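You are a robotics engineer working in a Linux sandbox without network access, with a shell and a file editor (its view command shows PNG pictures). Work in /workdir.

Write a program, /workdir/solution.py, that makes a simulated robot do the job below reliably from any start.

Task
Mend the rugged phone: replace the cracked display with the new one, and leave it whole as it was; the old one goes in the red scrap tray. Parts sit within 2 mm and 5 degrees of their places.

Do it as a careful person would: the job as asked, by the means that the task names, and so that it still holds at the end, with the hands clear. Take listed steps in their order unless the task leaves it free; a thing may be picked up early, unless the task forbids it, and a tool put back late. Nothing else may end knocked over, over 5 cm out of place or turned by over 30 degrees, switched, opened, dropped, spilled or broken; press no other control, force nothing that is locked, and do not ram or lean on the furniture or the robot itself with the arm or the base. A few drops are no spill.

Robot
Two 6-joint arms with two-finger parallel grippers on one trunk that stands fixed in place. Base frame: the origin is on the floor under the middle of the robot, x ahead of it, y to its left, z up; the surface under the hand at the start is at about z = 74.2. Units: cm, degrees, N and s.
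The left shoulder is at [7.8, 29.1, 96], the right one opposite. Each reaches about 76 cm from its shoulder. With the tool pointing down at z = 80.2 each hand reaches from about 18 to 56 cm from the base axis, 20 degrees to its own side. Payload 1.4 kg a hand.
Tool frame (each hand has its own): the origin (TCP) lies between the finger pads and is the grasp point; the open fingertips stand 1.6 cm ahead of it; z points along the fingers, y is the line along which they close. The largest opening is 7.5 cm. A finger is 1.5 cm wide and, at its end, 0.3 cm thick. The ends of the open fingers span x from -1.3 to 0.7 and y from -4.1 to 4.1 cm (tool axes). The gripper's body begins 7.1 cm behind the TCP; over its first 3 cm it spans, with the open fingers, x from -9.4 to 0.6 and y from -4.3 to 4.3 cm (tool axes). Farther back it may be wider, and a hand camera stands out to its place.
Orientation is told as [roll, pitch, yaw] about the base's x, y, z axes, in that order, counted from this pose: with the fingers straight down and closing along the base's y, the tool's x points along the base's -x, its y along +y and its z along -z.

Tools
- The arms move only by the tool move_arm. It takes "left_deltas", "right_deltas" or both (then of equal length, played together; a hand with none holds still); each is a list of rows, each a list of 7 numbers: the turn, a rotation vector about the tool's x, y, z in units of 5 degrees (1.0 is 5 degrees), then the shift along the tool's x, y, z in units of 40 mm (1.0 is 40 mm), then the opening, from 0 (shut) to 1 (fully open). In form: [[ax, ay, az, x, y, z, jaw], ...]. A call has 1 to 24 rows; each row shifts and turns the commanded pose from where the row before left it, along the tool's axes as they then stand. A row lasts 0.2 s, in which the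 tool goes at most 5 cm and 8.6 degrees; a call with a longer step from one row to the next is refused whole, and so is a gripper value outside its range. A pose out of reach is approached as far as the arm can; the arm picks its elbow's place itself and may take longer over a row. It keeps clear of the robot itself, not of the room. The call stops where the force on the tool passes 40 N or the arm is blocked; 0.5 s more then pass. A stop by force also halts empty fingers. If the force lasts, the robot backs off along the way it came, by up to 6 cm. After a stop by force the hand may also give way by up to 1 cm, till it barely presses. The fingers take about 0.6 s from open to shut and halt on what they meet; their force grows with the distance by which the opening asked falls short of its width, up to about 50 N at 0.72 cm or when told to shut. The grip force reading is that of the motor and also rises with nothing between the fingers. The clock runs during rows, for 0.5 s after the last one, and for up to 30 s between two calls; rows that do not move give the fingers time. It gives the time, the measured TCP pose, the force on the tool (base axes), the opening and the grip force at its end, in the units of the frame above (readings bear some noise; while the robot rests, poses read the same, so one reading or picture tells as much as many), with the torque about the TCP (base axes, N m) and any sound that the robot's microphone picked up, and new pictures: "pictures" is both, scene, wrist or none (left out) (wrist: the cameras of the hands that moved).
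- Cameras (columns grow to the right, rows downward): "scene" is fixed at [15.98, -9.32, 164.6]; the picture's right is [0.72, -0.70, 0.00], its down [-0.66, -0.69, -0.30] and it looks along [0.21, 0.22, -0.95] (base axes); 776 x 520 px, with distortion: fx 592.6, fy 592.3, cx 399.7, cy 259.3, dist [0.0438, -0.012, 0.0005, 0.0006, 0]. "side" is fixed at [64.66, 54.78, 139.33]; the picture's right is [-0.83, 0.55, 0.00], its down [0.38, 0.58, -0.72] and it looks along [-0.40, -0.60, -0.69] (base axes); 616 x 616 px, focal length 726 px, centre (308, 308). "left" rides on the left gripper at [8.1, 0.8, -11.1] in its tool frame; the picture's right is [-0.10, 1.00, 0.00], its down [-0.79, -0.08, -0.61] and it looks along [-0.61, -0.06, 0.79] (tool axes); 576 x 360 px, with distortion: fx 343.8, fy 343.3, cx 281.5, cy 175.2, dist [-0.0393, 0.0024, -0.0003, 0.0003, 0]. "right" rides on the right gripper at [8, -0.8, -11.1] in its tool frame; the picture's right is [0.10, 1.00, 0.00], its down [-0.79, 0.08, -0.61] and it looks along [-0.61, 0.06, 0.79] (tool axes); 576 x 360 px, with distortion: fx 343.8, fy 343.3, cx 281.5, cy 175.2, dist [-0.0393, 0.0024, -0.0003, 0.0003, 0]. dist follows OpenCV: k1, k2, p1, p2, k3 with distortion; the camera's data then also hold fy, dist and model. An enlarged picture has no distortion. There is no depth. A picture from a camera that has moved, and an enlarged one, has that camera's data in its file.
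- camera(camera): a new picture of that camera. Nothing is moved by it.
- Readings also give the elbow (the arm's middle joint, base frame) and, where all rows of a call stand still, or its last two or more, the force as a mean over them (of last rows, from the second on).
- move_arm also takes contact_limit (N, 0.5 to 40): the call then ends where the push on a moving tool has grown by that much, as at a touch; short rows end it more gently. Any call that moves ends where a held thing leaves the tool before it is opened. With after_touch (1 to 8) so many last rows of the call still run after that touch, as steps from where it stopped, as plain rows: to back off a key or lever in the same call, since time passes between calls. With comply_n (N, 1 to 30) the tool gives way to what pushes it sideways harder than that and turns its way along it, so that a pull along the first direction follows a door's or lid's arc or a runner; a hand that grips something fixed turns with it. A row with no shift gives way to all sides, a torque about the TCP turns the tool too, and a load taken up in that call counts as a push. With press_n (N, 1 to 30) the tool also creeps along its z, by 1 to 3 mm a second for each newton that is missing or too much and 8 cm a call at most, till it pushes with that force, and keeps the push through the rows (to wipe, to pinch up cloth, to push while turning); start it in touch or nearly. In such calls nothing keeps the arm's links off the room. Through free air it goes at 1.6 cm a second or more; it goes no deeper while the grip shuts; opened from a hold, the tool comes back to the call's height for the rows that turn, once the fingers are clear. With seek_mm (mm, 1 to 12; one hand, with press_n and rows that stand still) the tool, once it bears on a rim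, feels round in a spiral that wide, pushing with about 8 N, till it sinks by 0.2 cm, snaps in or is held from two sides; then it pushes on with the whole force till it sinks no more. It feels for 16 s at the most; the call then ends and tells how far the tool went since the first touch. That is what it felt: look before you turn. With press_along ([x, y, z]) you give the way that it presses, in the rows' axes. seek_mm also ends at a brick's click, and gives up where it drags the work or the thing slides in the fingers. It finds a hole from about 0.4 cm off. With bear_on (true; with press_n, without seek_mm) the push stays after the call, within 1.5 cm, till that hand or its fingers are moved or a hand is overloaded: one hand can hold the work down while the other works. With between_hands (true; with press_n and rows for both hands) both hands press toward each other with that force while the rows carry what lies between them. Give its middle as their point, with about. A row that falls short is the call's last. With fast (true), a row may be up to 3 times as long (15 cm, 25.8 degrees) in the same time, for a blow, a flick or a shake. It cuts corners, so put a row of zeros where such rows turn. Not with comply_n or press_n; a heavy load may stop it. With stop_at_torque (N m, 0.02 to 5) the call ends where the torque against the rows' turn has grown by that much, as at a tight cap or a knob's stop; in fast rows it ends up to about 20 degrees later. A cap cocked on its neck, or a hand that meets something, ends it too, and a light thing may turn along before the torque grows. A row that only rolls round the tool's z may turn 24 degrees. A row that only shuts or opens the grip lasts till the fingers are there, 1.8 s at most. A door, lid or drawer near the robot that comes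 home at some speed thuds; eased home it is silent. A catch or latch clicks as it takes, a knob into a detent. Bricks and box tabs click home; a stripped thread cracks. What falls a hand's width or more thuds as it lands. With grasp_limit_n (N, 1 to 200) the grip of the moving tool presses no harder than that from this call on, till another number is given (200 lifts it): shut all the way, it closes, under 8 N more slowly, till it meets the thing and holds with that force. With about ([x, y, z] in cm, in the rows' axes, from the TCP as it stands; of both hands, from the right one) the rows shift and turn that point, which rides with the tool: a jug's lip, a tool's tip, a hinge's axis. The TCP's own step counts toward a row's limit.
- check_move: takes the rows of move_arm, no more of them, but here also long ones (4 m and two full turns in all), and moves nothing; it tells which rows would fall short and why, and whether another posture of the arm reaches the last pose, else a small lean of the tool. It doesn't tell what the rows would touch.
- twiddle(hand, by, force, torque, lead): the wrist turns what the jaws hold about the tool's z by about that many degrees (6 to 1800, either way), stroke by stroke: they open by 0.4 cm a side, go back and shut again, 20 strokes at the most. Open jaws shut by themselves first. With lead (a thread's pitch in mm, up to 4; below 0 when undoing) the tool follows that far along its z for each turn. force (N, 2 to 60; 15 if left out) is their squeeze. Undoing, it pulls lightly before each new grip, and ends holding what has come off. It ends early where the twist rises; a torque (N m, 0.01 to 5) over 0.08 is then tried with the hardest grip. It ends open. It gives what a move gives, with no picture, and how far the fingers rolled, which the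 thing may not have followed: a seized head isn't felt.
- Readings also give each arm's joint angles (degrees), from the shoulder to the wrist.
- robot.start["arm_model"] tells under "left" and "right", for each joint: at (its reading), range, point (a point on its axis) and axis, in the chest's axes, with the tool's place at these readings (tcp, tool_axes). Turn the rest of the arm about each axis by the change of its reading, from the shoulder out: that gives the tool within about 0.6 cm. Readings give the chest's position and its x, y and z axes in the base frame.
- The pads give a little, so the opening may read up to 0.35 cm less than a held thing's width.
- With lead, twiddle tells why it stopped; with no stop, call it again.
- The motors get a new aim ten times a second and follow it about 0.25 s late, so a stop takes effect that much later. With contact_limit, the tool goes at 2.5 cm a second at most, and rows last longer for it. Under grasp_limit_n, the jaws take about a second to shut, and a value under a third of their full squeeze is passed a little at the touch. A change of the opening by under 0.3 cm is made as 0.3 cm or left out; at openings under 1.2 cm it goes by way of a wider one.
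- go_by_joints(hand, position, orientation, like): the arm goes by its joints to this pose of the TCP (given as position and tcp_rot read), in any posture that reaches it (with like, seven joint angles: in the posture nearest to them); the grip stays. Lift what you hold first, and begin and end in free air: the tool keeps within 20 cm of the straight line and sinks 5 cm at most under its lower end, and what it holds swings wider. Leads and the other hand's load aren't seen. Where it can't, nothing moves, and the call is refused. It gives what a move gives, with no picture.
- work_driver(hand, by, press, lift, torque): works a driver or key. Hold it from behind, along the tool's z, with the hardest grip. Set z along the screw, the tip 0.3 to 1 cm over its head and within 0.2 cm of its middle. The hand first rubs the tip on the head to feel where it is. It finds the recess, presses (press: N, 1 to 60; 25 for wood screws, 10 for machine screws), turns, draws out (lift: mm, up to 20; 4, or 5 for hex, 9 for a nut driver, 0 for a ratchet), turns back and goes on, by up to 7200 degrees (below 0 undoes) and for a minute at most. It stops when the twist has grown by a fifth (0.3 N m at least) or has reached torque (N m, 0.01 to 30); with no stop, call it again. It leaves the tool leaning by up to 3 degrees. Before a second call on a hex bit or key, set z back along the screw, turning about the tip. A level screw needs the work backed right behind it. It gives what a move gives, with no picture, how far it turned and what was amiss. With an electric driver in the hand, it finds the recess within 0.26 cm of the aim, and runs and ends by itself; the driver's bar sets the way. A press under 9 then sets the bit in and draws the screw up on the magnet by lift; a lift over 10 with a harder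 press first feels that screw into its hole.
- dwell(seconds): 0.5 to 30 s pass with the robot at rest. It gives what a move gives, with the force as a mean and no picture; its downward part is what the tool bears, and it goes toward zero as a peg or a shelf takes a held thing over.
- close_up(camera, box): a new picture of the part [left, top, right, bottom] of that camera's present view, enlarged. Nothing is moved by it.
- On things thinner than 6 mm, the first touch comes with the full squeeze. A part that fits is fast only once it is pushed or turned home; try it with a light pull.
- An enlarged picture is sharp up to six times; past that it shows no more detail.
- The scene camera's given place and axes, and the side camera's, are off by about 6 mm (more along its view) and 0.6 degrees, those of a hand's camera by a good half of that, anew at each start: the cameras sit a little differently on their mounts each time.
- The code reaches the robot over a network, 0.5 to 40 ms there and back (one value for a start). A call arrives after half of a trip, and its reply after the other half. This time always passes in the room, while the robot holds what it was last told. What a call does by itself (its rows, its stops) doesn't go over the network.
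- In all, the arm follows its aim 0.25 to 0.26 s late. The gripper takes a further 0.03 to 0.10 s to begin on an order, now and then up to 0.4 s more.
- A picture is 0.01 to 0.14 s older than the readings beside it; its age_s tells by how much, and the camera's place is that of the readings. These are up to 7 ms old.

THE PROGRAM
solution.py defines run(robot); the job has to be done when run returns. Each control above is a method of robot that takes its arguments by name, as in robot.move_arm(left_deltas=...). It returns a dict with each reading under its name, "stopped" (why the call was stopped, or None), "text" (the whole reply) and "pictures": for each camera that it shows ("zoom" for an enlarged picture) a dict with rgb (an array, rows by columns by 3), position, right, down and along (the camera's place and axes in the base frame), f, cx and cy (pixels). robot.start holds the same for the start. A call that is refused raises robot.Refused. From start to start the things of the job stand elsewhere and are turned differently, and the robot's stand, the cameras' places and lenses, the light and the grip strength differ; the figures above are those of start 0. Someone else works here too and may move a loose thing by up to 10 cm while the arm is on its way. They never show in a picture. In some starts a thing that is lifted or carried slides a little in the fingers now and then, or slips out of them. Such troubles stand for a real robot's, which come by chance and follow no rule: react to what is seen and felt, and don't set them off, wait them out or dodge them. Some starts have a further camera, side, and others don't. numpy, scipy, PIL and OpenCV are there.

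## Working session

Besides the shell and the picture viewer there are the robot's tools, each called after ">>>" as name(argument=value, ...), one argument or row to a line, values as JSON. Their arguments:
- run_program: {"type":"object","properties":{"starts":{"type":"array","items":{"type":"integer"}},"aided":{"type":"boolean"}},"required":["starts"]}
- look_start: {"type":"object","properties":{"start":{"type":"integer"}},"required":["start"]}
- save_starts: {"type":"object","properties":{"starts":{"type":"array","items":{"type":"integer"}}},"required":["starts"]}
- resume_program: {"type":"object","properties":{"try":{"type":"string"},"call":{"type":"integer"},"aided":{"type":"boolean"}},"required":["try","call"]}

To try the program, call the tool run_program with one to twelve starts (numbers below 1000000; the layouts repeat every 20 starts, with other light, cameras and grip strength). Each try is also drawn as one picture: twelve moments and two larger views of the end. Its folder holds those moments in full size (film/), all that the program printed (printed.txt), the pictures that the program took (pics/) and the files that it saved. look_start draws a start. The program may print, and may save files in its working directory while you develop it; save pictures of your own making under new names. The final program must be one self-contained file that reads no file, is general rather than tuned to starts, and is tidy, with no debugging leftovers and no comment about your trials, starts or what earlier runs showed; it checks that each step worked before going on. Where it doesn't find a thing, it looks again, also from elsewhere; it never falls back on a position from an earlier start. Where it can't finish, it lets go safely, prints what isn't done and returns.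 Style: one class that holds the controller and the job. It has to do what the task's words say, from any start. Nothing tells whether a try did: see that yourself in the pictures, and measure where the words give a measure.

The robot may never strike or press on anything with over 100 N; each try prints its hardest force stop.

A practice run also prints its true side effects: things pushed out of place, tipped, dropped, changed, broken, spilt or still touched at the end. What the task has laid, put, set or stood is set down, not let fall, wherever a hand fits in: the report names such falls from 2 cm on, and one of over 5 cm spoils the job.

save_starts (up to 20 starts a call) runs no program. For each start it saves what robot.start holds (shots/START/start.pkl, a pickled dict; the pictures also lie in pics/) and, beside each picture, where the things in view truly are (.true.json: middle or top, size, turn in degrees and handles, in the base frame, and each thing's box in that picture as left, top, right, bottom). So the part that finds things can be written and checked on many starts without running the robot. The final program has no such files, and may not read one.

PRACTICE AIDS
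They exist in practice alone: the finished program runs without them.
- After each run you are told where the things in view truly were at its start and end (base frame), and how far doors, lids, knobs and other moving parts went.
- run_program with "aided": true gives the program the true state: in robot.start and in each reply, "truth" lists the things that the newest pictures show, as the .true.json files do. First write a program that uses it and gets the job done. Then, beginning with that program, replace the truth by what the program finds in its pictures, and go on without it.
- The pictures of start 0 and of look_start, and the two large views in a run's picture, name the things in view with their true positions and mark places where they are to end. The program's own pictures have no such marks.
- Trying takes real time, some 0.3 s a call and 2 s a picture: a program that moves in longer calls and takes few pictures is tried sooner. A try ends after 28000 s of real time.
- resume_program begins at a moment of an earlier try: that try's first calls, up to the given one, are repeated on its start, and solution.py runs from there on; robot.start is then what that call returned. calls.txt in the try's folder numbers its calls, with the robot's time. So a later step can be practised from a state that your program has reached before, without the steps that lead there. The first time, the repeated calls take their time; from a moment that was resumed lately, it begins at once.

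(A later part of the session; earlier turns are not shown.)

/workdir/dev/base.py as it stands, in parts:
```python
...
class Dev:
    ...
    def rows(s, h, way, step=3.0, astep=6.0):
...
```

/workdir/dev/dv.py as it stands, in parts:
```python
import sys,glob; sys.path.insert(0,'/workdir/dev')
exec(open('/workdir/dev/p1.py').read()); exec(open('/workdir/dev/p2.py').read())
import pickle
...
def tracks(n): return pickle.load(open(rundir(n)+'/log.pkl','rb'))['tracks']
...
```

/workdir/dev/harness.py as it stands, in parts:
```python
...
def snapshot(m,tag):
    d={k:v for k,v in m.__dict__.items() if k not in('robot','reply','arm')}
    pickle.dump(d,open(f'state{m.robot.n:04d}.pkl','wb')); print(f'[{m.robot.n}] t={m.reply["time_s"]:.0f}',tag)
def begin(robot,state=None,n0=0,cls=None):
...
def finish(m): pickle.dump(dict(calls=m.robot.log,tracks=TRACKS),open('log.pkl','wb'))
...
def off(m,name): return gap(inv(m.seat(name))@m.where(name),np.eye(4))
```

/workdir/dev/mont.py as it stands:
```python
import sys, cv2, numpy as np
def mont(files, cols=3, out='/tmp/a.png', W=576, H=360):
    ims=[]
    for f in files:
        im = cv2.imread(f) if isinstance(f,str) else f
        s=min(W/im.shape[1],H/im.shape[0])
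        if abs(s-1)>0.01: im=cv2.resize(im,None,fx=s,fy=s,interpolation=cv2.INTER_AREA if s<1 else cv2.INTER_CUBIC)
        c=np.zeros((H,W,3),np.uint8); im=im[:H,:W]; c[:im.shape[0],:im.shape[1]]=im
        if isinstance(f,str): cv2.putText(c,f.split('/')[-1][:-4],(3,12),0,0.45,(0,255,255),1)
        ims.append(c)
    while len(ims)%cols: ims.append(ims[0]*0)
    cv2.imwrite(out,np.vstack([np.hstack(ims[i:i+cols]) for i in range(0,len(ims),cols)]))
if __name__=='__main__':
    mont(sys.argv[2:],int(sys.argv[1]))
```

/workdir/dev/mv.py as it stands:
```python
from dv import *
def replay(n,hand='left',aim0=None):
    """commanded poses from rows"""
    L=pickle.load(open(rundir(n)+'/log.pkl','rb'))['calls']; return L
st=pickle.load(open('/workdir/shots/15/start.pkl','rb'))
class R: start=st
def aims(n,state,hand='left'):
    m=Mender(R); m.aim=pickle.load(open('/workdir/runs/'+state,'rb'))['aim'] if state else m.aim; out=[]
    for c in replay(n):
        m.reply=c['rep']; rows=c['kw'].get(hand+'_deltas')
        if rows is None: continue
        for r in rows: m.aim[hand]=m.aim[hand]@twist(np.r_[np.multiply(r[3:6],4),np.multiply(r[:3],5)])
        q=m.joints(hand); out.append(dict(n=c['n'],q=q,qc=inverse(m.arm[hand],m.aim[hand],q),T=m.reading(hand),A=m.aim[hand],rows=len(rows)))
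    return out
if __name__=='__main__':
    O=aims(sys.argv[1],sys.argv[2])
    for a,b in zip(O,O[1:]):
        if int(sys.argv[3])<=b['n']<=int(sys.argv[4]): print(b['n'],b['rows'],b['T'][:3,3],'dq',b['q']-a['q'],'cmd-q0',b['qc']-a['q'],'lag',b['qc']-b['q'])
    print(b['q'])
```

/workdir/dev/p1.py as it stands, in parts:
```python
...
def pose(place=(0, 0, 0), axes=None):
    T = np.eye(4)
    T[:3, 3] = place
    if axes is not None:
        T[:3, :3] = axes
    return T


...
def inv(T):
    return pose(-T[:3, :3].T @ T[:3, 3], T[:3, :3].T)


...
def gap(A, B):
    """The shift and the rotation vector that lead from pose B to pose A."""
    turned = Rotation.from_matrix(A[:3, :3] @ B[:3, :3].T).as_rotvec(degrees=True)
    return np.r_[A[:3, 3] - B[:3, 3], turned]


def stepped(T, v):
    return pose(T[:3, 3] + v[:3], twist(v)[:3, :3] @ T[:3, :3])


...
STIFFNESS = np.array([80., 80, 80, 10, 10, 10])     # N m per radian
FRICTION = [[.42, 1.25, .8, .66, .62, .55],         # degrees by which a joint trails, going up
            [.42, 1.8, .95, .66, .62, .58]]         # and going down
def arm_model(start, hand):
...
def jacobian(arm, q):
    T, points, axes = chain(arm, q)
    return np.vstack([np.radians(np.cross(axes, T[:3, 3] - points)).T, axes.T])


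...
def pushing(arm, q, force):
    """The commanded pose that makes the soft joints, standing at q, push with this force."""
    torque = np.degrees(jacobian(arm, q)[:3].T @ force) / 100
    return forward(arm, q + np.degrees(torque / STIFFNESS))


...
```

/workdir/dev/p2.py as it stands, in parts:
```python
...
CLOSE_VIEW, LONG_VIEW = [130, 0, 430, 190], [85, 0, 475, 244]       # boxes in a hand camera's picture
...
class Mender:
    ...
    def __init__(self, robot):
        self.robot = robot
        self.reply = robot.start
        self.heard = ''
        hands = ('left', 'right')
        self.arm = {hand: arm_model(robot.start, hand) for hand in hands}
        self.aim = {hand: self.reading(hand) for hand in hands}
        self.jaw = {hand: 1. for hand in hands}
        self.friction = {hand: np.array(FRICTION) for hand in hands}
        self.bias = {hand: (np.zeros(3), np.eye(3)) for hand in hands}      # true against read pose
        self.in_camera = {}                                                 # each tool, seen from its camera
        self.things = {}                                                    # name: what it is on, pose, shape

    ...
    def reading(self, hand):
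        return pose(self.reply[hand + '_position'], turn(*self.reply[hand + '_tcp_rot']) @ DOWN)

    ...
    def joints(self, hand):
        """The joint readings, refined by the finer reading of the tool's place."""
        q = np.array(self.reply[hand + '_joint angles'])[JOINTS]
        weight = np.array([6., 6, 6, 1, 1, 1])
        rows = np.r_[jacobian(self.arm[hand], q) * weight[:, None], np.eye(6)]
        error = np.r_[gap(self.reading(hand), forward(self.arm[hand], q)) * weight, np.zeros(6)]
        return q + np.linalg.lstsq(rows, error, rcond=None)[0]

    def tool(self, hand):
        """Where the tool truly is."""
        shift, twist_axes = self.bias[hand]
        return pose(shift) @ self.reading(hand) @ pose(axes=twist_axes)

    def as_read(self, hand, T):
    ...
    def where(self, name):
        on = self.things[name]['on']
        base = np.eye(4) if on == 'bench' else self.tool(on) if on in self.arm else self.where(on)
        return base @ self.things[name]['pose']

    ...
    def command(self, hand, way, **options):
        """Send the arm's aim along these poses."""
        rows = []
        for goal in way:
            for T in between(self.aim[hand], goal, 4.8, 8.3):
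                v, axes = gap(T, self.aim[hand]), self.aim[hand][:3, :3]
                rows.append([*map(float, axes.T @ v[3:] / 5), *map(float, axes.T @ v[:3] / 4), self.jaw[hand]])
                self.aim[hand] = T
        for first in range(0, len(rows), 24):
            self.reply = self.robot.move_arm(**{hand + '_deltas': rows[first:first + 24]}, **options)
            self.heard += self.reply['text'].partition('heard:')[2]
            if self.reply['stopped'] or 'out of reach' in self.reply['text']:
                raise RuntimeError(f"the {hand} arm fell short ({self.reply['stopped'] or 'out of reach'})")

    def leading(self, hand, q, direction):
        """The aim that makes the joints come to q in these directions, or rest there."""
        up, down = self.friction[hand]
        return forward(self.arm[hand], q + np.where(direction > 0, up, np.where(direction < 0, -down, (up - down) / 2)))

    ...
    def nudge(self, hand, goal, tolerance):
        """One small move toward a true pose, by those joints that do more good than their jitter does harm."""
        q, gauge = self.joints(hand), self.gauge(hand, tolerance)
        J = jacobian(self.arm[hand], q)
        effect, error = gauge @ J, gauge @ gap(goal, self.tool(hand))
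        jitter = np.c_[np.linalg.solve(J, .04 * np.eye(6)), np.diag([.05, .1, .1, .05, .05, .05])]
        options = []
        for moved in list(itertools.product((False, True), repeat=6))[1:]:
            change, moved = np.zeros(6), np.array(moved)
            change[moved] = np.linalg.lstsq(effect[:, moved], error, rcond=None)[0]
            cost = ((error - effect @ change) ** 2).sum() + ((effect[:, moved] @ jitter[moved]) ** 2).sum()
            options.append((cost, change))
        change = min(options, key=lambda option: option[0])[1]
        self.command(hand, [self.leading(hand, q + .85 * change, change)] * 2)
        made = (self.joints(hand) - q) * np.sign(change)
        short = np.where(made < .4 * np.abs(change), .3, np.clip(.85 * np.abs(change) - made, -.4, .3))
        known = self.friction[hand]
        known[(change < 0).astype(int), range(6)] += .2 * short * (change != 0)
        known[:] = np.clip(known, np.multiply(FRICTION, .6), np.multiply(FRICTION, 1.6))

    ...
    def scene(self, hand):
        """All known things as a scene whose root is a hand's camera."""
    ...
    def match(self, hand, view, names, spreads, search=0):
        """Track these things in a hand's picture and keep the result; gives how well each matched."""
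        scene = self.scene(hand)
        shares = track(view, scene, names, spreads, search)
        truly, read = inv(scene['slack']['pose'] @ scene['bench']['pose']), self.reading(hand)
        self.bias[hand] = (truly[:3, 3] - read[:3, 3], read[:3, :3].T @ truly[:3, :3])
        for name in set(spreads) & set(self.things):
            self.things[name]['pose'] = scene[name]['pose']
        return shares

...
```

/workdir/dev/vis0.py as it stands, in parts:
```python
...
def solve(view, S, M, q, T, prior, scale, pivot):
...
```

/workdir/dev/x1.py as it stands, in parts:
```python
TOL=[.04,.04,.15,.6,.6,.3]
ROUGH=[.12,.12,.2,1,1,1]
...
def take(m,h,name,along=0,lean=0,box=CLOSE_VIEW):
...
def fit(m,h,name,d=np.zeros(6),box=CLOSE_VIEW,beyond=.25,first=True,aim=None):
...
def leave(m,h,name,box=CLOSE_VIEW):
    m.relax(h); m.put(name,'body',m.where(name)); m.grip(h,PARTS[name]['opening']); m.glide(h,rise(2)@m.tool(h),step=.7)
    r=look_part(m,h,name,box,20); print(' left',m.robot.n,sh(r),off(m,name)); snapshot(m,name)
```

>>> resume_program(
  try="026_start15",
  call=339,
)

```text
start 15: the program ran to its end; ended at 489 s after 205 calls; force stops 0; side effects: rp bezel is still touched; picture: runs/028_start15/film.png
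truly, at the start (base frame, cm): rugged phone body middle [38.0, 4.5, 76.3], turned -90.0 degrees; new display middle [38.8, 16.9, 75.5], turned -63.0 degrees; phone bezel middle [38.0, 4.5, 77.0], turned -90.0 degrees; orange bumper middle [44.6, 4.5, 77.1], turned -90.0 degrees; grey bumper middle [31.4, 4.5, 77.1], turned -90.0 degrees; cracked display middle [38.0, 4.5, 76.8], turned -90.0 degrees; scrap top [38.0, -18.0, 74.6], turned -90.0 degrees; red scrap tray middle [38.0, -18.0, 75.4], turned -90.0 degrees; purple cloth middle [36.8, -43.2, 75.5], its own corners [[40.0, -36.5, 74.2], [33.7, -41.9, 74.1], [31.2, -53.6, 74.1], [47.6, -42.1, 74.1]], 25% lying open; screen rest middle [38.8, 16.9, 74.7], turned -66.0 degrees; leaflet middle [69.7, 0.6, 87.5], turned -88.0 degrees
truly, at the end (base frame, cm): rugged phone body middle [38.0, 4.5, 76.3], turned -90.0 degrees; new display middle [38.8, 16.9, 75.5], turned -63.0 degrees; display bracket middle [43.7, 4.5, 77.1], turned -90.0 degrees; display bracket middle [31.9, 4.5, 76.9], turned -90.0 degrees; phone bezel middle [35.9, -4.7, 76.0], turned -90.0 degrees; orange bumper middle [26.1, 23.2, 74.9], turned -90.0 degrees; grey bumper middle [40.3, 26.5, 74.9], turned -90.0 degrees; cracked display middle [38.0, 4.6, 76.8], turned -90.0 degrees; scrap top [38.0, -18.0, 74.6], turned -90.0 degrees; red scrap tray middle [38.0, -18.0, 75.4], turned -90.0 degrees; purple cloth middle [36.8, -43.2, 75.5], its own corners [[40.0, -36.5, 74.2], [33.7, -41.9, 74.1], [31.2, -53.6, 74.1], [47.6, -42.1, 74.1]], 25% lying open; leaflet middle [69.7, 0.6, 87.5], turned -88.0 degrees
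look 452 fixt:107/0.97 body:176/0.84 crac:62/0.89 near:0/0.00 far:87/0.32 d=[ 0.   -0.    0.    0.   -0.01  0.  ] [ 0.07 -0.1  -0.16 -0.25  0.13  0.02]
 look 461 fixt:105/0.97 body:182/0.83 crac:60/0.87 near:0/0.00 far:86/0.31 d=[ 0.   -0.    0.   -0.   -0.01  0.  ] [-0.09 -0.02 -0.   -0.01  0.28  0.1 ]
 look 472 fixt:100/0.97 body:178/0.84 crac:61/0.82 near:0/0.00 far:75/0.45 d=[ 0. -0.  0. -0. -0.  0.] [-0.04  0.04 -0.01  0.14 -0.21  0.04]
 low 473 [-0.22  0.04  0.25  0.08 -0.06  0.03]
 low 474 [-0.23  0.03  0.23  0.08 -0.06  0.03]
 look 475 fixt:101/0.97 body:223/0.81 crac:42/0.52 near:0/0.00 far:90/0.24 d=[-0.03 -0.   -0.01 -0.    0.    0.  ] [-0.26  0.04  0.29 -0.09 -0.39  0.06]
far bracket [0.17, 0, 0, 0, 0, 0]
 look 477 fixt:101/0.99 body:177/0.83 crac:65/0.77 near:0/0.00 far:66/0.39 d=[ 0.01  0.    0.    0.01  0.   -0.03] [ 0.09 -0.23  0.1  -0.12  0.06 -0.4 ]
 look 490 fixt:102/0.99 body:175/0.84 crac:66/0.71 near:0/0.00 far:89/0.53 d=[ 0.   -0.    0.    0.01 -0.02 -0.03] [-0.11  0.05  0.11  0.75  0.03 -0.1 ]
 look 503 fixt:99/0.99 body:174/0.83 crac:66/0.76 near:0/0.00 far:87/0.52 d=[ 0.    0.    0.    0.01 -0.02 -0.03] [-0.08  0.06  0.04  0.81 -0.09  0.08]
 look 516 fixt:102/0.99 body:186/0.85 crac:66/0.79 near:0/0.00 far:90/0.53 d=[ 0.    0.    0.    0.01 -0.02 -0.03] [-0.01 -0.03  0.05  0.62 -0.28  0.16]
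 low 517 [0.02 0.05 0.05 0.73 0.11 0.15]
 low 518 [0.02 0.1  0.   0.73 0.21 0.24]
 look 519 fixt:102/0.97 body:185/0.89 crac:57/0.61 near:0/0.00 far:88/0.50 d=[-0.02 -0.   -0.01  0.    0.01 -0.  ] [ 0.    0.05  0.05  0.57 -0.13  0.11]
far bracket [0, 0, 0, 0, 0, 0]
 look 524 fixt:98/0.99 body:175/0.83 crac:62/0.74 near:0/0.00 far:77/0.45 d=[ 0.   -0.    0.    0.   -0.01 -0.  ] [-0.04 -0.05 -0.11  0.1   0.13 -0.16]
 low 525 [-0.15 -0.05  0.2   0.11  0.4  -0.26]
 low 526 [-0.18 -0.09  0.19  0.11  0.4  -0.26]
 look 527 fixt:101/0.97 body:202/0.85 crac:51/0.43 near:0/0.00 far:88/0.28 d=[-0.02  0.   -0.01  0.    0.   -0.01] [-0.12 -0.03  0.28  0.04 -0.08 -0.08]
 left 531 fixt:135/0.98 body:253/0.89 crac:30/0.77 far:76/0.53 near:0/0.00 [-0.33 -0.03  0.33  0.06 -0.2  -0.22]
[531] t=476 far bracket
 see 534 beze:311/0.98 fixt:57/0.65 [35.9  -4.52 74.2   0.    0.   -1.25]
 see 536 beze:214/0.93 fixt:52/0.63 [-0.3  -0.01  0.94 -0.1   0.37 -0.42]
 down 539 [ 0.09 -0.1   0.01 -0.02 -0.44  0.08]
 see 540 beze:198/0.92 fixt:49/0.61 [ 0.18 -0.04  0.01  0.05 -0.41  0.04]
 held 544 5.94 beze:155/0.85 [ 0.16  0.01  0.02  0.18  0.54 -0.06]
[544] t=489 bezel held
```

```bash
cd /workdir; head -42 runs/028_start15/printed.txt
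```

```text
 see 342 near:110/1.00 fixt:8/1.00 [26.89 14.07 74.2   0.    0.   -1.16]
 see 344 near:110/1.00 fixt:0/0.00 [-0.28 -0.08  0.62  0.23  0.39 -0.09]
 down 352 [-0.19 -0.02  0.08  0.32  0.18 -0.19]
 see 353 near:110/1.00 fixt:0/0.00 [-0.18  0.06  0.09  0.32  0.18  0.09]
 held 357 4.28 near:92/1.00 [-0.19 -0.01  0.11  0.09 -0.35  0.15]
near bracket [0.12, 0, 0, 0, 0, 0]
 look 359 fixt:148/0.94 body:127/0.95 crac:4/0.00 near:72/0.58 d=[ 0.02  0.    0.01 -0.   -0.01  0.01] [ 0.23  0.15  1.37 -0.38 -0.93 -0.3 ]
 look 361 fixt:143/0.94 body:130/0.98 crac:0/0.00 near:66/0.53 d=[ 0.02 -0.    0.01 -0.   -0.    0.  ] [ 0.01  0.1  -0.1  -0.1  -0.06 -0.  ]
 look 367 fixt:144/0.94 body:127/0.98 crac:0/0.00 near:88/0.74 d=[ 0.01 -0.    0.    0.   -0.02 -0.  ] [-0.06 -0.03 -0.06 -0.28 -0.04  0.14]
 look 380 fixt:145/0.94 body:123/0.97 crac:0/0.00 near:66/0.59 d=[ 0.02 -0.    0.01  0.   -0.   -0.  ] [-0.02 -0.01 -0.06 -0.12 -0.2   0.15]
 low 381 [-0.04  0.1  -0.1   0.32  0.16  0.03]
 low 382 [-0.05  0.11 -0.12  0.32  0.16  0.13]
 look 383 fixt:133/0.95 body:97/0.96 crac:18/0.17 near:37/0.73 d=[-0. -0. -0. -0. -0.  0.] [ 0.01  0.04 -0.08  0.2   0.03  0.24]
near bracket [0, 0.12, 0, 0, 0, 0]
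 look 394 fixt:140/0.95 body:106/0.98 crac:0/0.00 near:88/0.69 d=[ 0.    0.    0.   -0.   -0.02  0.  ] [ 0.   -0.05 -0.14 -0.18 -0.22 -0.16]
 low 395 [-0.07  0.08  0.08  0.05 -0.07 -0.18]
 low 396 [-0.05  0.08 -0.15  0.05  0.03 -0.18]
 look 397 fixt:133/0.95 body:96/0.94 crac:19/0.16 near:37/0.73 d=[-0.01 -0.   -0.   -0.   -0.    0.01] [ 0.01  0.04 -0.07 -0.09 -0.12 -0.13]
near bracket [-0.12, 0, 0, 0, 0, 0]
 look 405 fixt:138/0.94 body:108/0.96 crac:0/0.00 near:88/0.65 d=[ 0.01 -0.    0.01 -0.   -0.02  0.  ] [ 0.04  0.01 -0.02 -0.33 -0.07 -0.13]
 low 406 [-0.08  0.05  0.18 -0.13 -0.07 -0.25]
 low 407 [-0.05  0.02 -0.13 -0.03 -0.07 -0.25]
 look 408 fixt:133/0.95 body:95/0.96 crac:18/0.17 near:27/1.00 d=[-0.01  0.   -0.   -0.   -0.    0.01] [ 0.   -0.   -0.07 -0.15 -0.14 -0.09]
near bracket [0, 0, 0, 0, 0, 0]
 look 420 fixt:138/0.95 body:104/0.98 crac:0/0.00 near:88/0.69 d=[ 0.    0.    0.    0.   -0.02 -0.01] [-0.06  0.05 -0.08 -0.01 -0.08  0.16]
 look 423 fixt:138/0.95 body:109/0.94 crac:0/0.00 near:88/0.61 d=[ 0.01 -0.    0.01  0.   -0.02 -0.  ] [-0.01 -0.03 -0.07 -0.32 -0.1  -0.36]
 low 424 [-0.05  0.03  0.06 -0.06 -0.02 -0.47]
 low 425 [-0.05  0.07 -0.13  0.04  0.18 -0.38]
 look 426 fixt:134/0.96 body:98/0.94 crac:18/0.17 near:35/0.80 d=[-0.01 -0.   -0.   -0.   -0.    0.02] [ 0.01 -0.04 -0.07 -0.13  0.06 -0.28]
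 left 430 fixt:143/0.93 body:234/0.97 crac:35/0.46 near:87/0.63 [-0.03 -0.03 -0.03 -0.13 -0.11 -0.46]
[430] t=390 near bracket
 see 433 far:110/1.00 fixt:31/1.00 [30.08 14.14 74.2   0.    0.   -4.51]
 see 435 far:110/0.99 fixt:21/1.00 [-0.25 -0.05  0.54  0.37  0.41  0.19]
 down 437 [-0.08  0.02  0.04  0.27  0.42 -0.  ]
 see 438 far:110/1.00 fixt:19/1.00 [-0.08  0.03  0.04  0.31  0.42 -0.18]
 held 442 4.32 far:93/0.99 [-0.12  0.01  0.07  0.14 -0.52 -0.33]
far bracket [-0.17, 0, 0, 0, 0, 0]
 look 444 fixt:84/0.99 body:207/0.80 crac:67/0.67 near:0/0.00 far:93/0.57 d=[ 0. -0.  0.  0. -0. -0.] [ 0.17 -0.06  1.69  0.27 -0.14 -0.15]
 look 446 fixt:100/0.98 body:181/0.87 crac:61/0.90 near:0/0.00 far:64/0.41 d=[-0.   -0.   -0.    0.   -0.   -0.01] [-0.06  0.15 -0.12  0.09  0.22 -0.08]
 look 452 fixt:107/0.97 body:176/0.84 crac:62/0.89 near:0/0.00 far:87/0.32 d=[ 0.   -0.    0.    0.   -0.01  0.  ] [ 0.07 -0.1  -0.16 -0.25  0.13  0.02]
 look 461 fixt:105/0.97 body:182/0.83 crac:60/0.87 near:0/0.00 far:86/0.31 d=[ 0.   -0.    0.   -0.   -0.01  0.  ] [-0.09 -0.02 -0.   -0.01  0.28  0.1 ]
 look 472 fixt:100/0.97 body:178/0.84 crac:61/0.82 near:0/0.00 far:75/0.45 d=[ 0. -0.  0. -0. -0.  0.] [-0.04  0.04 -0.01  0.14 -0.21  0.04]
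```

```bash
cd /workdir; cat > /tmp/t.py <<'EOF'
import sys; sys.path.insert(0,'/workdir/dev')
from mv import *
arm=arm_model(st,'left'); rows=[]
for n in(27,28):
    O=aims(n,'026_start15/state0339.pkl'); T=tracks(n); looks={}
    for t in T:
        if 'slack' in t['spreads'] and 'body' in t['names'] and t['r']['fixture'][1]>.85:
            sc=t['after']; looks[t['pic'][0]]=inv(sc['slack']['pose']@sc['bench']['pose'])
    prev=None
    for c,X in looks.items():
        i=max(k for k,o in enumerate(O) if o['n']<c); o=O[i]
        if prev and np.linalg.norm(o['T'][:3,3]-prev[1]['T'][:3,3])<.8 and o['T'][2,3]>78.75 and prev[1]['T'][2,3]>78.75:
            d=gap(X,o['T'])-gap(prev[0],prev[1]['T']); rows.append((n,c,d,O,prev[2],i,jacobian(arm,o['q'])))
        prev=(X,o,i)
def states(O,w):
    s=np.zeros(6); out=[s]
    for a,b in zip(O,O[1:]): s=np.clip(s+b['q']-a['q'],-w,w); out.append(s/w)
    return np.array(out)
def lagstates(O): return np.clip([o['qc']-o['q'] for o in O],-3,3)
Y=np.array([r[2] for r in rows]); print(len(Y),Y.std(0))
for w in(.05,.1,.2,.4,'lag'):
    S={id(r[3]):(states(r[3],w) if w!='lag' else lagstates(r[3])) for r in rows}
    A=np.array([r[6]*(S[id(r[3])][r[5]]-S[id(r[3])][r[4]]) for r in rows]); W=np.array([1,1,1,.1,.1,.1])
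    b=np.linalg.lstsq((A*W[:,None]).reshape(-1,6),(Y*W).ravel(),rcond=None)[0]; print(w,b,(Y-A@b).std(0))
for r in rows[-22:]: print(r[0],r[1],r[2],np.linalg.solve(r[6],r[2]))
EOF
python3 /tmp/t.py
```

```text
21 [0.06 0.07 0.04 0.11 0.15 0.1 ]
0.05 [-0.07 -0.01  0.02 -0.05 -0.06 -0.11] [0.05 0.04 0.03 0.09 0.1  0.09]
0.1 [-0.1  -0.03  0.02 -0.06 -0.09 -0.15] [0.04 0.03 0.03 0.11 0.1  0.09]
0.2 [-0.18 -0.01  0.03 -0.06 -0.09 -0.12] [0.04 0.04 0.04 0.11 0.12 0.1 ]
0.4 [-0.4   0.02  0.07 -0.01 -0.14 -0.03] [0.04 0.04 0.04 0.11 0.15 0.1 ]
lag [-0.11 -0.04 -0.06 -0.16 -0.05 -0.16] [0.05 0.06 0.02 0.08 0.13 0.12]
27 403 [-0.09 -0.08  0.07  0.04  0.01 -0.08] [ 0.19 -0.08 -0.05  0.15  0.02  0.11]
27 406 [-0.08 -0.02 -0.06 -0.    0.07  0.01] [ 0.08  0.04  0.12 -0.11 -0.05  0.08]
27 408 [ 0.03  0.03 -0.02 -0.03  0.05 -0.01] [-0.08  0.06 -0.03 -0.   -0.05 -0.09]
27 451 [-0.08 -0.11  0.02  0.02  0.03 -0.08] [ 0.17 -0.   -0.03  0.07  0.    0.08]
27 458 [ 0.11 -0.12 -0.01 -0.21 -0.22  0.01] [ 0.04  0.09 -0.19 -0.21 -0.07  0.05]
27 464 [-0.11  0.09  0.01  0.15 -0.13  0.03] [ 0.04 -0.5   0.91 -0.45  0.2   0.08]
27 468 [ 0.02 -0.03 -0.02  0.09  0.33 -0.22] [ 0.    0.59 -1.03  0.77 -0.09 -0.21]
27 470 [-0.01  0.   -0.   -0.01 -0.26  0.07] [ 0.04 -0.38  0.68 -0.53  0.12  0.11]
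27 478 [ 0.03  0.01  0.07 -0.08 -0.18  0.09] [-0.02 -0.25  0.29 -0.23  0.02  0.06]
27 481 [-0.06  0.05 -0.04 -0.03  0.18  0.13] [-0.06 -0.05  0.21 -0.03 -0.12  0.07]
27 488 [ 0.11  0.05  0.01 -0.06  0.    0.11] [-0.14  0.16 -0.34  0.15 -0.05 -0.03]
27 495 [-0.06 -0.02 -0.05  0.17  0.07 -0.15] [ 0.11  0.14 -0.14  0.15  0.11 -0.05]
28 367 [-0.07 -0.07  0.01  0.08 -0.13 -0.06] [ 0.2  -0.08  0.08 -0.05  0.15  0.14]
28 380 [-0.04 -0.01 -0.01  0.06  0.04 -0.11] [ 0.07  0.04 -0.03  0.06  0.03 -0.04]
28 423 [-0.01  0.01 -0.02  0.08  0.08 -0.21] [ 0.03  0.11 -0.14  0.15  0.02 -0.18]
28 452 [ 0.05 -0.1  -0.03  0.09 -0.15  0.13] [ 0.11  0.18 -0.32  0.05  0.15  0.24]
28 461 [-0.05 -0.03  0.02 -0.07  0.27 -0.  ] [-0.01  0.17 -0.32  0.35 -0.2  -0.01]
28 472 [ 0.02  0.01  0.06 -0.04 -0.08 -0.07] [-0.01 -0.12  0.08 -0.04  0.01 -0.08]
28 490 [ 0.01  0.12 -0.04  0.17  0.18  0.1 ] [-0.12  0.18 -0.21  0.27  0.05 -0.02]
28 503 [-0.01  0.1   0.01  0.21  0.05  0.1 ] [-0.05  0.01 -0.03  0.17  0.15  0.05]
28 516 [-0.07 -0.07  0.   -0.19  0.1  -0.04] [ 0.05 -0.07  0.16 -0.1  -0.21  0.01]
```

```bash
cd /workdir; python3 - <<'EOF'
s=open('dev/p1.py').read()
s=s.replace('''FRICTION = [[''','''BACKLASH = np.array([.1, 0, 0, .07, .09, .12])      # degrees by which a link trails its motor
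FRICTION = [[''')
open('dev/p1.py','w').write(s)
s=open('dev/p2.py').read()
s=s.replace('''        self.bias = {''','''        self.play = {hand: np.zeros(6) for hand in hands}
        self.bias = {''')
s=s.replace('''    def tool(self, hand):
        """Where the tool truly is."""
        shift, twist_axes = self.bias[hand]
        return pose(shift) @ self.reading(hand) @ pose(axes=twist_axes)
''','''    def reckoned(self, hand):
        """The tool's pose by the readings, less the play in the gears."""
        return stepped(self.reading(hand), -jacobian(self.arm[hand], self.joints(hand)) @ self.play[hand])

    def tool(self, hand):
        """Where the tool truly is."""
        shift, twist_axes = self.bias[hand]
        return pose(shift) @ self.reckoned(hand) @ pose(axes=twist_axes)
''')
s=s.replace('''            self.reply = self.robot.move_arm(**{hand + '_deltas': rows[first:first + 24]}, **options)
''','''            before = self.joints(hand)
            self.reply = self.robot.move_arm(**{hand + '_deltas': rows[first:first + 24]}, **options)
            self.play[hand] = np.clip(self.play[hand] + self.joints(hand) - before, -BACKLASH, BACKLASH)
''')
s=s.replace('''@ scene['bench']['pose']), self.reading(hand)''','''@ scene['bench']['pose']), self.reckoned(hand)''')
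s=s.replace('''np.diag([.05, .1, .1, .05, .05, .05])]''','''.09 * np.eye(6)]''')
s=s.replace('''        self.command(hand, [self.leading(hand, q + .85 * change, change)] * 2)
        made = (self.joints(hand) - q) * np.sign(change)
        short = np.where(made < .4 * np.abs(change), .3, np.clip(.85 * np.abs(change) - made, -.4, .3))
''','''        change = .85 * change + (BACKLASH * np.sign(change) - self.play[hand]) * (change != 0)
        self.command(hand, [self.leading(hand, q + change, change)] * 2)
        made = (self.joints(hand) - q) * np.sign(change)
        short = np.where(made < .4 * np.abs(change), .3, np.clip(np.abs(change) - made, -.4, .3))
''')
open('dev/p2.py','w').write(s)
s=open('dev/x1.py').read()
s=s.replace("TOL=[.04,.04,.15,.6,.6,.3]","TOL=[.05,.05,.2,.7,.7,.4]")
s+='''
def press(m,h,name,forces=(2,4,6,8,11,14,18)):
    q=m.joints(h); m.heard=''
    for f in forces:
        m.command(h,[pushing(m.arm[h],q,[0,0,-f])]*2); print(' press',f,m.robot.n,off(m,name))
        if m.heard: break
    m.command(h,[m.leading(h,m.joints(h),np.zeros(6))])
'''
open('dev/x1.py','w').write(s)
EOF
cat > dev/e29.py <<'EOF'
def run(robot):
    m=begin(robot,'028_start15/state0430.pkl'); h='left'; m.friction[h]=np.array(FRICTION)
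    try: go(m,h)
    finally: finish(m)
def go(m,h):
    name='far bracket'; take(m,h,name)
    for i in range(4):
        fit(m,h,name,[.05,0,0,0,0,0],first=i==0)
        if off(m,name)[2]<.12: break
    leave(m,h,name)
    name='bezel'; take(m,h,name,-4,box=LONG_VIEW); snapshot(m,'bezel held')
    fit(m,h,name,box=LONG_VIEW,beyond=.1); snapshot(m,'low')
    if not m.heard: press(m,h,name)
    leave(m,h,name,LONG_VIEW)
    for name in('grey bumper','orange bumper'):
        m.heard=''; take(m,h,name); snapshot(m,'held'); fit(m,h,name,beyond=.1,aim=.5); snapshot(m,'low')
        if not m.heard: press(m,h,name,(2,4,6,8))
        leave(m,h,name)
EOF
cat dev/p1.py dev/p2.py dev/harness.py dev/x1.py dev/e29.py > solution.py
```

```text
(no output)
```

>>> resume_program(
  try="028_start15",
  call=430,
)

```text
start 15: the program ran to its end; ended at 527 s after 142 calls; force stops 0; side effects: none; picture: runs/029_start15/film.png
truly, at the start (base frame, cm): rugged phone body middle [38.0, 4.5, 76.3], turned -90.0 degrees; new display middle [38.8, 16.9, 75.5], turned -63.0 degrees; phone bezel middle [38.0, 4.5, 77.0], turned -90.0 degrees; orange bumper middle [44.6, 4.5, 77.1], turned -90.0 degrees; grey bumper middle [31.4, 4.5, 77.1], turned -90.0 degrees; cracked display middle [38.0, 4.5, 76.8], turned -90.0 degrees; scrap top [38.0, -18.0, 74.6], turned -90.0 degrees; red scrap tray middle [38.0, -18.0, 75.4], turned -90.0 degrees; purple cloth middle [36.8, -43.2, 75.5], its own corners [[40.0, -36.5, 74.2], [33.7, -41.9, 74.1], [31.2, -53.6, 74.1], [47.6, -42.1, 74.1]], 25% lying open; screen rest middle [38.8, 16.9, 74.7], turned -66.0 degrees; leaflet middle [69.7, 0.6, 87.5], turned -88.0 degrees
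truly, at the end (base frame, cm): rugged phone body middle [38.0, 4.5, 76.3], turned -90.0 degrees; new display middle [38.8, 16.9, 75.5], turned -63.0 degrees; display bracket middle [43.9, 4.5, 76.9], turned -90.0 degrees; display bracket middle [31.9, 4.5, 76.9], turned -90.0 degrees; phone bezel middle [37.9, 4.5, 77.1], turned -90.0 degrees; orange bumper middle [44.6, 4.5, 77.3], turned -90.0 degrees; grey bumper middle [31.9, 4.5, 77.7], turned -90.0 degrees; cracked display middle [38.0, 4.5, 76.8], turned -90.0 degrees; scrap top [38.0, -18.0, 74.6], turned -90.0 degrees; red scrap tray middle [38.0, -18.0, 75.4], turned -90.0 degrees; leaflet middle [69.7, 0.6, 87.5], turned -88.0 degrees; purple cloth middle [36.8, -43.2, 75.5], its own corners [[40.0, -36.5, 74.2], [33.7, -41.9, 74.1], [31.2, -53.6, 74.1], [47.6, -42.1, 74.1]], 25% lying open
 beze:40/0.97 grey:55/0.96 d=[-0.   -0.   -0.    0.01 -0.   -0.04] [ 0.13  0.15  2.19  0.09 -0.27 -0.76]
 look 519 fixt:121/0.95 body:61/0.66 crac:0/0.00 far:0/0.00 near:0/0.00 beze:72/0.75 grey:54/0.93 d=[ 0.    0.   -0.    0.01 -0.   -0.03] [-0.03  0.12 -0.05  0.17  0.07 -0.25]
 look 526 fixt:122/0.94 body:61/0.82 crac:0/0.00 far:0/0.00 near:0/0.00 beze:72/0.76 grey:55/0.96 d=[-0.   -0.   -0.    0.01 -0.   -0.05] [-0.04  0.06 -0.04  0.03 -0.22 -0.05]
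 low 527 [ 0.2  -0.15  1.05 -0.48 -0.87 -0.1 ]
 low 528 [ 0.18 -0.15  1.03 -0.38 -0.77 -0.1 ]
 look 529 fixt:121/0.95 body:59/0.54 crac:0/0.00 far:0/0.00 near:0/0.00 beze:73/0.71 grey:54/0.98 d=[ 0.01  0.   -0.    0.01 -0.   -0.03] [ 0.24 -0.14  1.12 -0.36 -0.73 -0.07]
[529] t=484 low
 press 2 530 [ 0.27 -0.15  1.18 -0.36 -0.83 -0.07]
 press 4 531 [ 0.26 -0.14  1.16 -0.35 -0.82 -0.09]
 press 6 532 [ 0.26 -0.11  1.16 -0.24 -0.8  -0.08]
 press 8 533 [ 0.28 -0.11  1.13 -0.16 -0.82 -0.06]
 left 538 fixt:143/0.96 body:18/0.78 crac:0/0.00 far:0/0.00 near:0/0.00 beze:87/0.99 grey:76/0.86 [ 0.24 -0.23  1.16 -0.2  -0.95 -0.31]
[538] t=492 grey bumper
 see 541 oran:75/0.61 fixt:0/0.00 [25.98 23.49 74.2   0.    0.   -0.45]
 see 543 oran:81/0.62 fixt:0/0.00 [-0.13 -0.09  1.33 -0.01 -0.02 -0.1 ]
 down 550 [ 0.06 -0.07 -0.01 -0.02 -0.27 -0.2 ]
 see 551 oran:70/0.50 fixt:0/0.00 [ 0.03 -0.07 -0.   -0.02 -0.31 -0.07]
 held 555 6.34 oran:56/0.86 [-0.09  0.02  0.02  0.12  0.71  0.18]
[555] t=509 held
 look 557 fixt:65/1.00 body:0/0.00 crac:0/0.00 far:0/0.00 near:0/0.00 beze:125/0.77 grey:0/0.00 oran:57/0.89 d=[ 0.    0.   -0.01  0.    0.04 -0.01] [ 0.31 -0.15  2.35 -0.07 -0.68 -0.38]
 look 560 fixt:55/0.73 body:0/0.00 crac:0/0.00 far:0/0.00 near:0/0.00 beze:104/0.75 grey:0/0.00 oran:57/0.84 d=[-0.    0.   -0.01 -0.    0.03  0.  ] [ 0.04 -0.02  0.05 -0.09  0.08  0.42]
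 low 561 [-0.01 -0.01  0.13  0.1   0.27  0.35]
 low 562 [-0.01 -0.03 -0.09  0.2   0.37  0.33]
 look 563 fixt:53/0.98 body:0/0.00 crac:0/0.00 far:0/0.00 near:0/0.00 beze:89/0.72 grey:0/0.00 oran:28/0.96 d=[-0.02  0.   -0.01 -0.03 -0.    0.07] [ 0.12  0.03 -0.02  0.27  0.13  0.33]
[563] t=519 low
 press 2 564 [ 0.17  0.01 -0.01  0.17 -0.07  0.33]
 press 4 565 [ 0.16  0.01 -0.04  0.17 -0.07  0.33]
 press 6 566 [ 0.16  0.02 -0.07  0.27 -0.07  0.31]
 press 8 567 [ 0.16  0.05 -0.1   0.37 -0.07  0.31]
 left 572 fixt:58/1.00 body:0/0.00 crac:0/0.00 far:0/0.00 near:0/0.00 beze:92/0.92 oran:48/0.92 grey:0/0.00 [ 0.06  0.    0.03  0.17 -0.34  0.4 ]
[572] t=527 orange bumper
```

```bash
cd /workdir; head -50 runs/029_start15/printed.txt
```

```text
 see 433 far:110/1.00 fixt:31/1.00 [30.07 14.15 74.2  -0.    0.   -4.38]
 see 435 far:110/1.00 fixt:21/1.00 [-0.28  0.06  0.49  0.51  0.59  0.07]
 down 439 [-0.04 -0.01  0.02  0.3   0.04 -0.02]
 see 440 far:110/0.99 fixt:22/1.00 [-0.06 -0.03  0.05  0.3   0.03  0.06]
 held 444 4.28 far:91/1.00 [-0.08  0.01  0.06  0.27  0.01  0.16]
 look 446 fixt:90/0.99 body:210/0.74 crac:65/0.77 near:0/0.00 far:67/0.40 d=[-0. -0. -0. -0. -0.  0.] [ 0.47 -0.19  1.75 -0.51 -0.45 -0.11]
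 look 448 fixt:102/0.99 body:198/0.84 crac:66/0.77 near:0/0.00 far:91/0.52 d=[ 0.   -0.    0.    0.   -0.01 -0.01] [ 0.01  0.02  0.16  0.15  0.11 -0.02]
 low 449 [ 0.02  0.05  0.1   0.26  0.31 -0.  ]
 low 450 [-0.03  0.04 -0.09  0.32  0.46 -0.  ]
 look 451 fixt:102/0.97 body:196/0.88 crac:55/0.75 near:0/0.00 far:75/0.43 d=[-0.02 -0.   -0.01  0.   -0.   -0.  ] [ 0.    0.04 -0.03  0.33  0.3  -0.04]
 left 455 fixt:120/0.97 body:289/0.91 crac:52/0.50 far:109/0.44 near:0/0.00 [-0.07  0.05  0.03  0.27  0.25 -0.03]
[455] t=413 far bracket
 see 458 beze:349/0.99 fixt:59/0.92 [35.91 -4.3  74.2   0.    0.   -1.13]
 see 460 beze:208/0.96 fixt:54/0.94 [-0.16 -0.17  1.18  0.    0.01 -0.15]
 down 465 [-0.07 -0.07  0.04  0.33  0.17 -0.17]
 see 466 beze:193/0.88 fixt:49/0.96 [-0.05 -0.02  0.02  0.36  0.19 -0.34]
 held 470 5.94 beze:152/0.84 [-0.    0.01  0.1   0.28  0.16 -0.53]
[470] t=427 bezel held
 look 472 fixt:118/0.91 body:180/0.76 crac:45/1.00 far:0/0.00 near:0/0.00 beze:140/0.96 d=[-0.01 -0.01  0.    0.    0.02 -0.04] [-0.08 -0.08  1.47  0.84  0.09  0.51]
 look 478 fixt:117/0.93 body:76/0.99 crac:0/0.00 far:0/0.00 near:0/0.00 beze:120/0.98 d=[-0.   -0.    0.    0.01  0.03 -0.02] [-0.04 -0.02 -0.    0.44 -0.48 -0.18]
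 low 479 [-0.1   0.    0.1   0.71 -0.23 -0.23]
 low 480 [-0.1   0.    0.1   0.71 -0.23 -0.23]
 look 481 fixt:113/0.94 body:57/0.98 crac:0/0.00 far:0/0.00 near:0/0.00 beze:159/0.92 d=[-0.01 -0.    0.01 -0.    0.01  0.01] [-0.02  0.03  0.12  0.5  -0.23  0.03]
[481] t=437 low
 press 2 482 [ 0.    0.01  0.12  0.43 -0.25  0.04]
 press 4 483 [ 0.02  0.01  0.11  0.5  -0.33  0.02]
 press 6 484 [ 0.04  0.01  0.1   0.5  -0.33  0.  ]
 press 8 485 [ 0.06  0.02  0.08  0.49 -0.43  0.01]
 press 11 486 [ 0.04  0.    0.02  0.59 -0.43 -0.01]
 press 14 487 [ 0.04  0.02 -0.01  0.59 -0.43 -0.01]
 press 18 488 [ 0.03  0.03 -0.07  0.59 -0.43 -0.03]
 left 493 fixt:163/0.96 body:16/0.94 crac:0/0.00 far:0/0.00 near:0/0.00 beze:258/0.99 [ 0.01 -0.03  0.18  0.57 -0.17  0.3 ]
[493] t=448 bezel
 see 496 grey:76/0.83 fixt:0/0.00 [40.06 26.59 74.2  -0.    0.   -0.2 ]
 see 498 grey:76/0.83 fixt:0/0.00 [-0.09 -0.15  1.62  0.2   0.24  0.07]
 down 502 [ 0.05 -0.02 -0.03  0.17 -0.24  0.01]
 see 503 grey:63/0.94 fixt:0/0.00 [ 0.01 -0.01 -0.04  0.19 -0.25 -0.02]
 held 507 6.34 grey:55/0.76 [ 0.09  0.04 -0.05  0.18  0.26 -0.2 ]
[507] t=462 held
 look 509 fixt:126/0.95 body:34/0.47 crac:0/0.00 far:0/0.00 near:0/0.00 beze:40/0.97 grey:55/0.96 d=[-0.   -0.   -0.    0.01 -0.   -0.04] [ 0.13  0.15  2.19  0.09 -0.27 -0.76]
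 look 519 fixt:121/0.95 body:61/0.66 crac:0/0.00 far:0/0.00 near:0/0.00 beze:72/0.75 grey:54/0.93 d=[ 0.    0.   -0.    0.01 -0.   -0.03] [-0.03  0.12 -0.05  0.17  0.07 -0.25]
 look 526 fixt:122/0.94 body:61/0.82 crac:0/0.00 far:0/0.00 near:0/0.00 beze:72/0.76 grey:55/0.96 d=[-0.   -0.   -0.    0.01 -0.   -0.05] [-0.04  0.06 -0.04  0.03 -0.22 -0.05]
 low 527 [ 0.2  -0.15  1.05 -0.48 -0.87 -0.1 ]
 low 528 [ 0.18 -0.15  1.03 -0.38 -0.77 -0.1 ]
 look 529 fixt:121/0.95 body:59/0.54 crac:0/0.00 far:0/0.00 near:0/0.00 beze:73/0.71 grey:54/0.98 d=[ 0.01  0.   -0.    0.01 -0.   -0.03] [ 0.24 -0.14  1.12 -0.36 -0.73 -0.07]
[529] t=484 low
 press 2 530 [ 0.27 -0.15  1.18 -0.36 -0.83 -0.07]
 press 4 531 [ 0.26 -0.14  1.16 -0.35 -0.82 -0.09]
 press 6 532 [ 0.26 -0.11  1.16 -0.24 -0.8  -0.08]
 press 8 533 [ 0.28 -0.11  1.13 -0.16 -0.82 -0.06]
```

```bash
cd /workdir; rm -f /tmp/a.png; python3 dev/dv.py 29 1 3 470 472 478 481 493 507 526 529 538 560 563 572; grep -h -o "display bracket middle [^;]*" runs/02[0-5]*/printed.txt | head; ls runs/020_start15 | head -50
```

```text
bezel_a.png
bezel_b.png
bezel_d.png
bezel_p0.png
bezel_p1.png
bezel_p3.png
bezel_s.png
bezel_u.png
bezel_v.png
calleft.png
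calls.txt
film
film.png
grey_a.png
grey_b.png
grey_d.png
grey_p0.png
grey_p1.png
grey_p3.png
grey_s.png
in0.png
in0z.png
in1.png
in1z.png
in2.png
in2z.png
in3.png
in3z.png
in4.png
in4z.png
in5.png
in5z.png
in6.png
in6z.png
log.pkl
orange_a.png
orange_b.png
orange_d.png
orange_p0.png
orange_p1.png
orange_p3.png
orange_s.png
pics
printed.txt
solution.py
```

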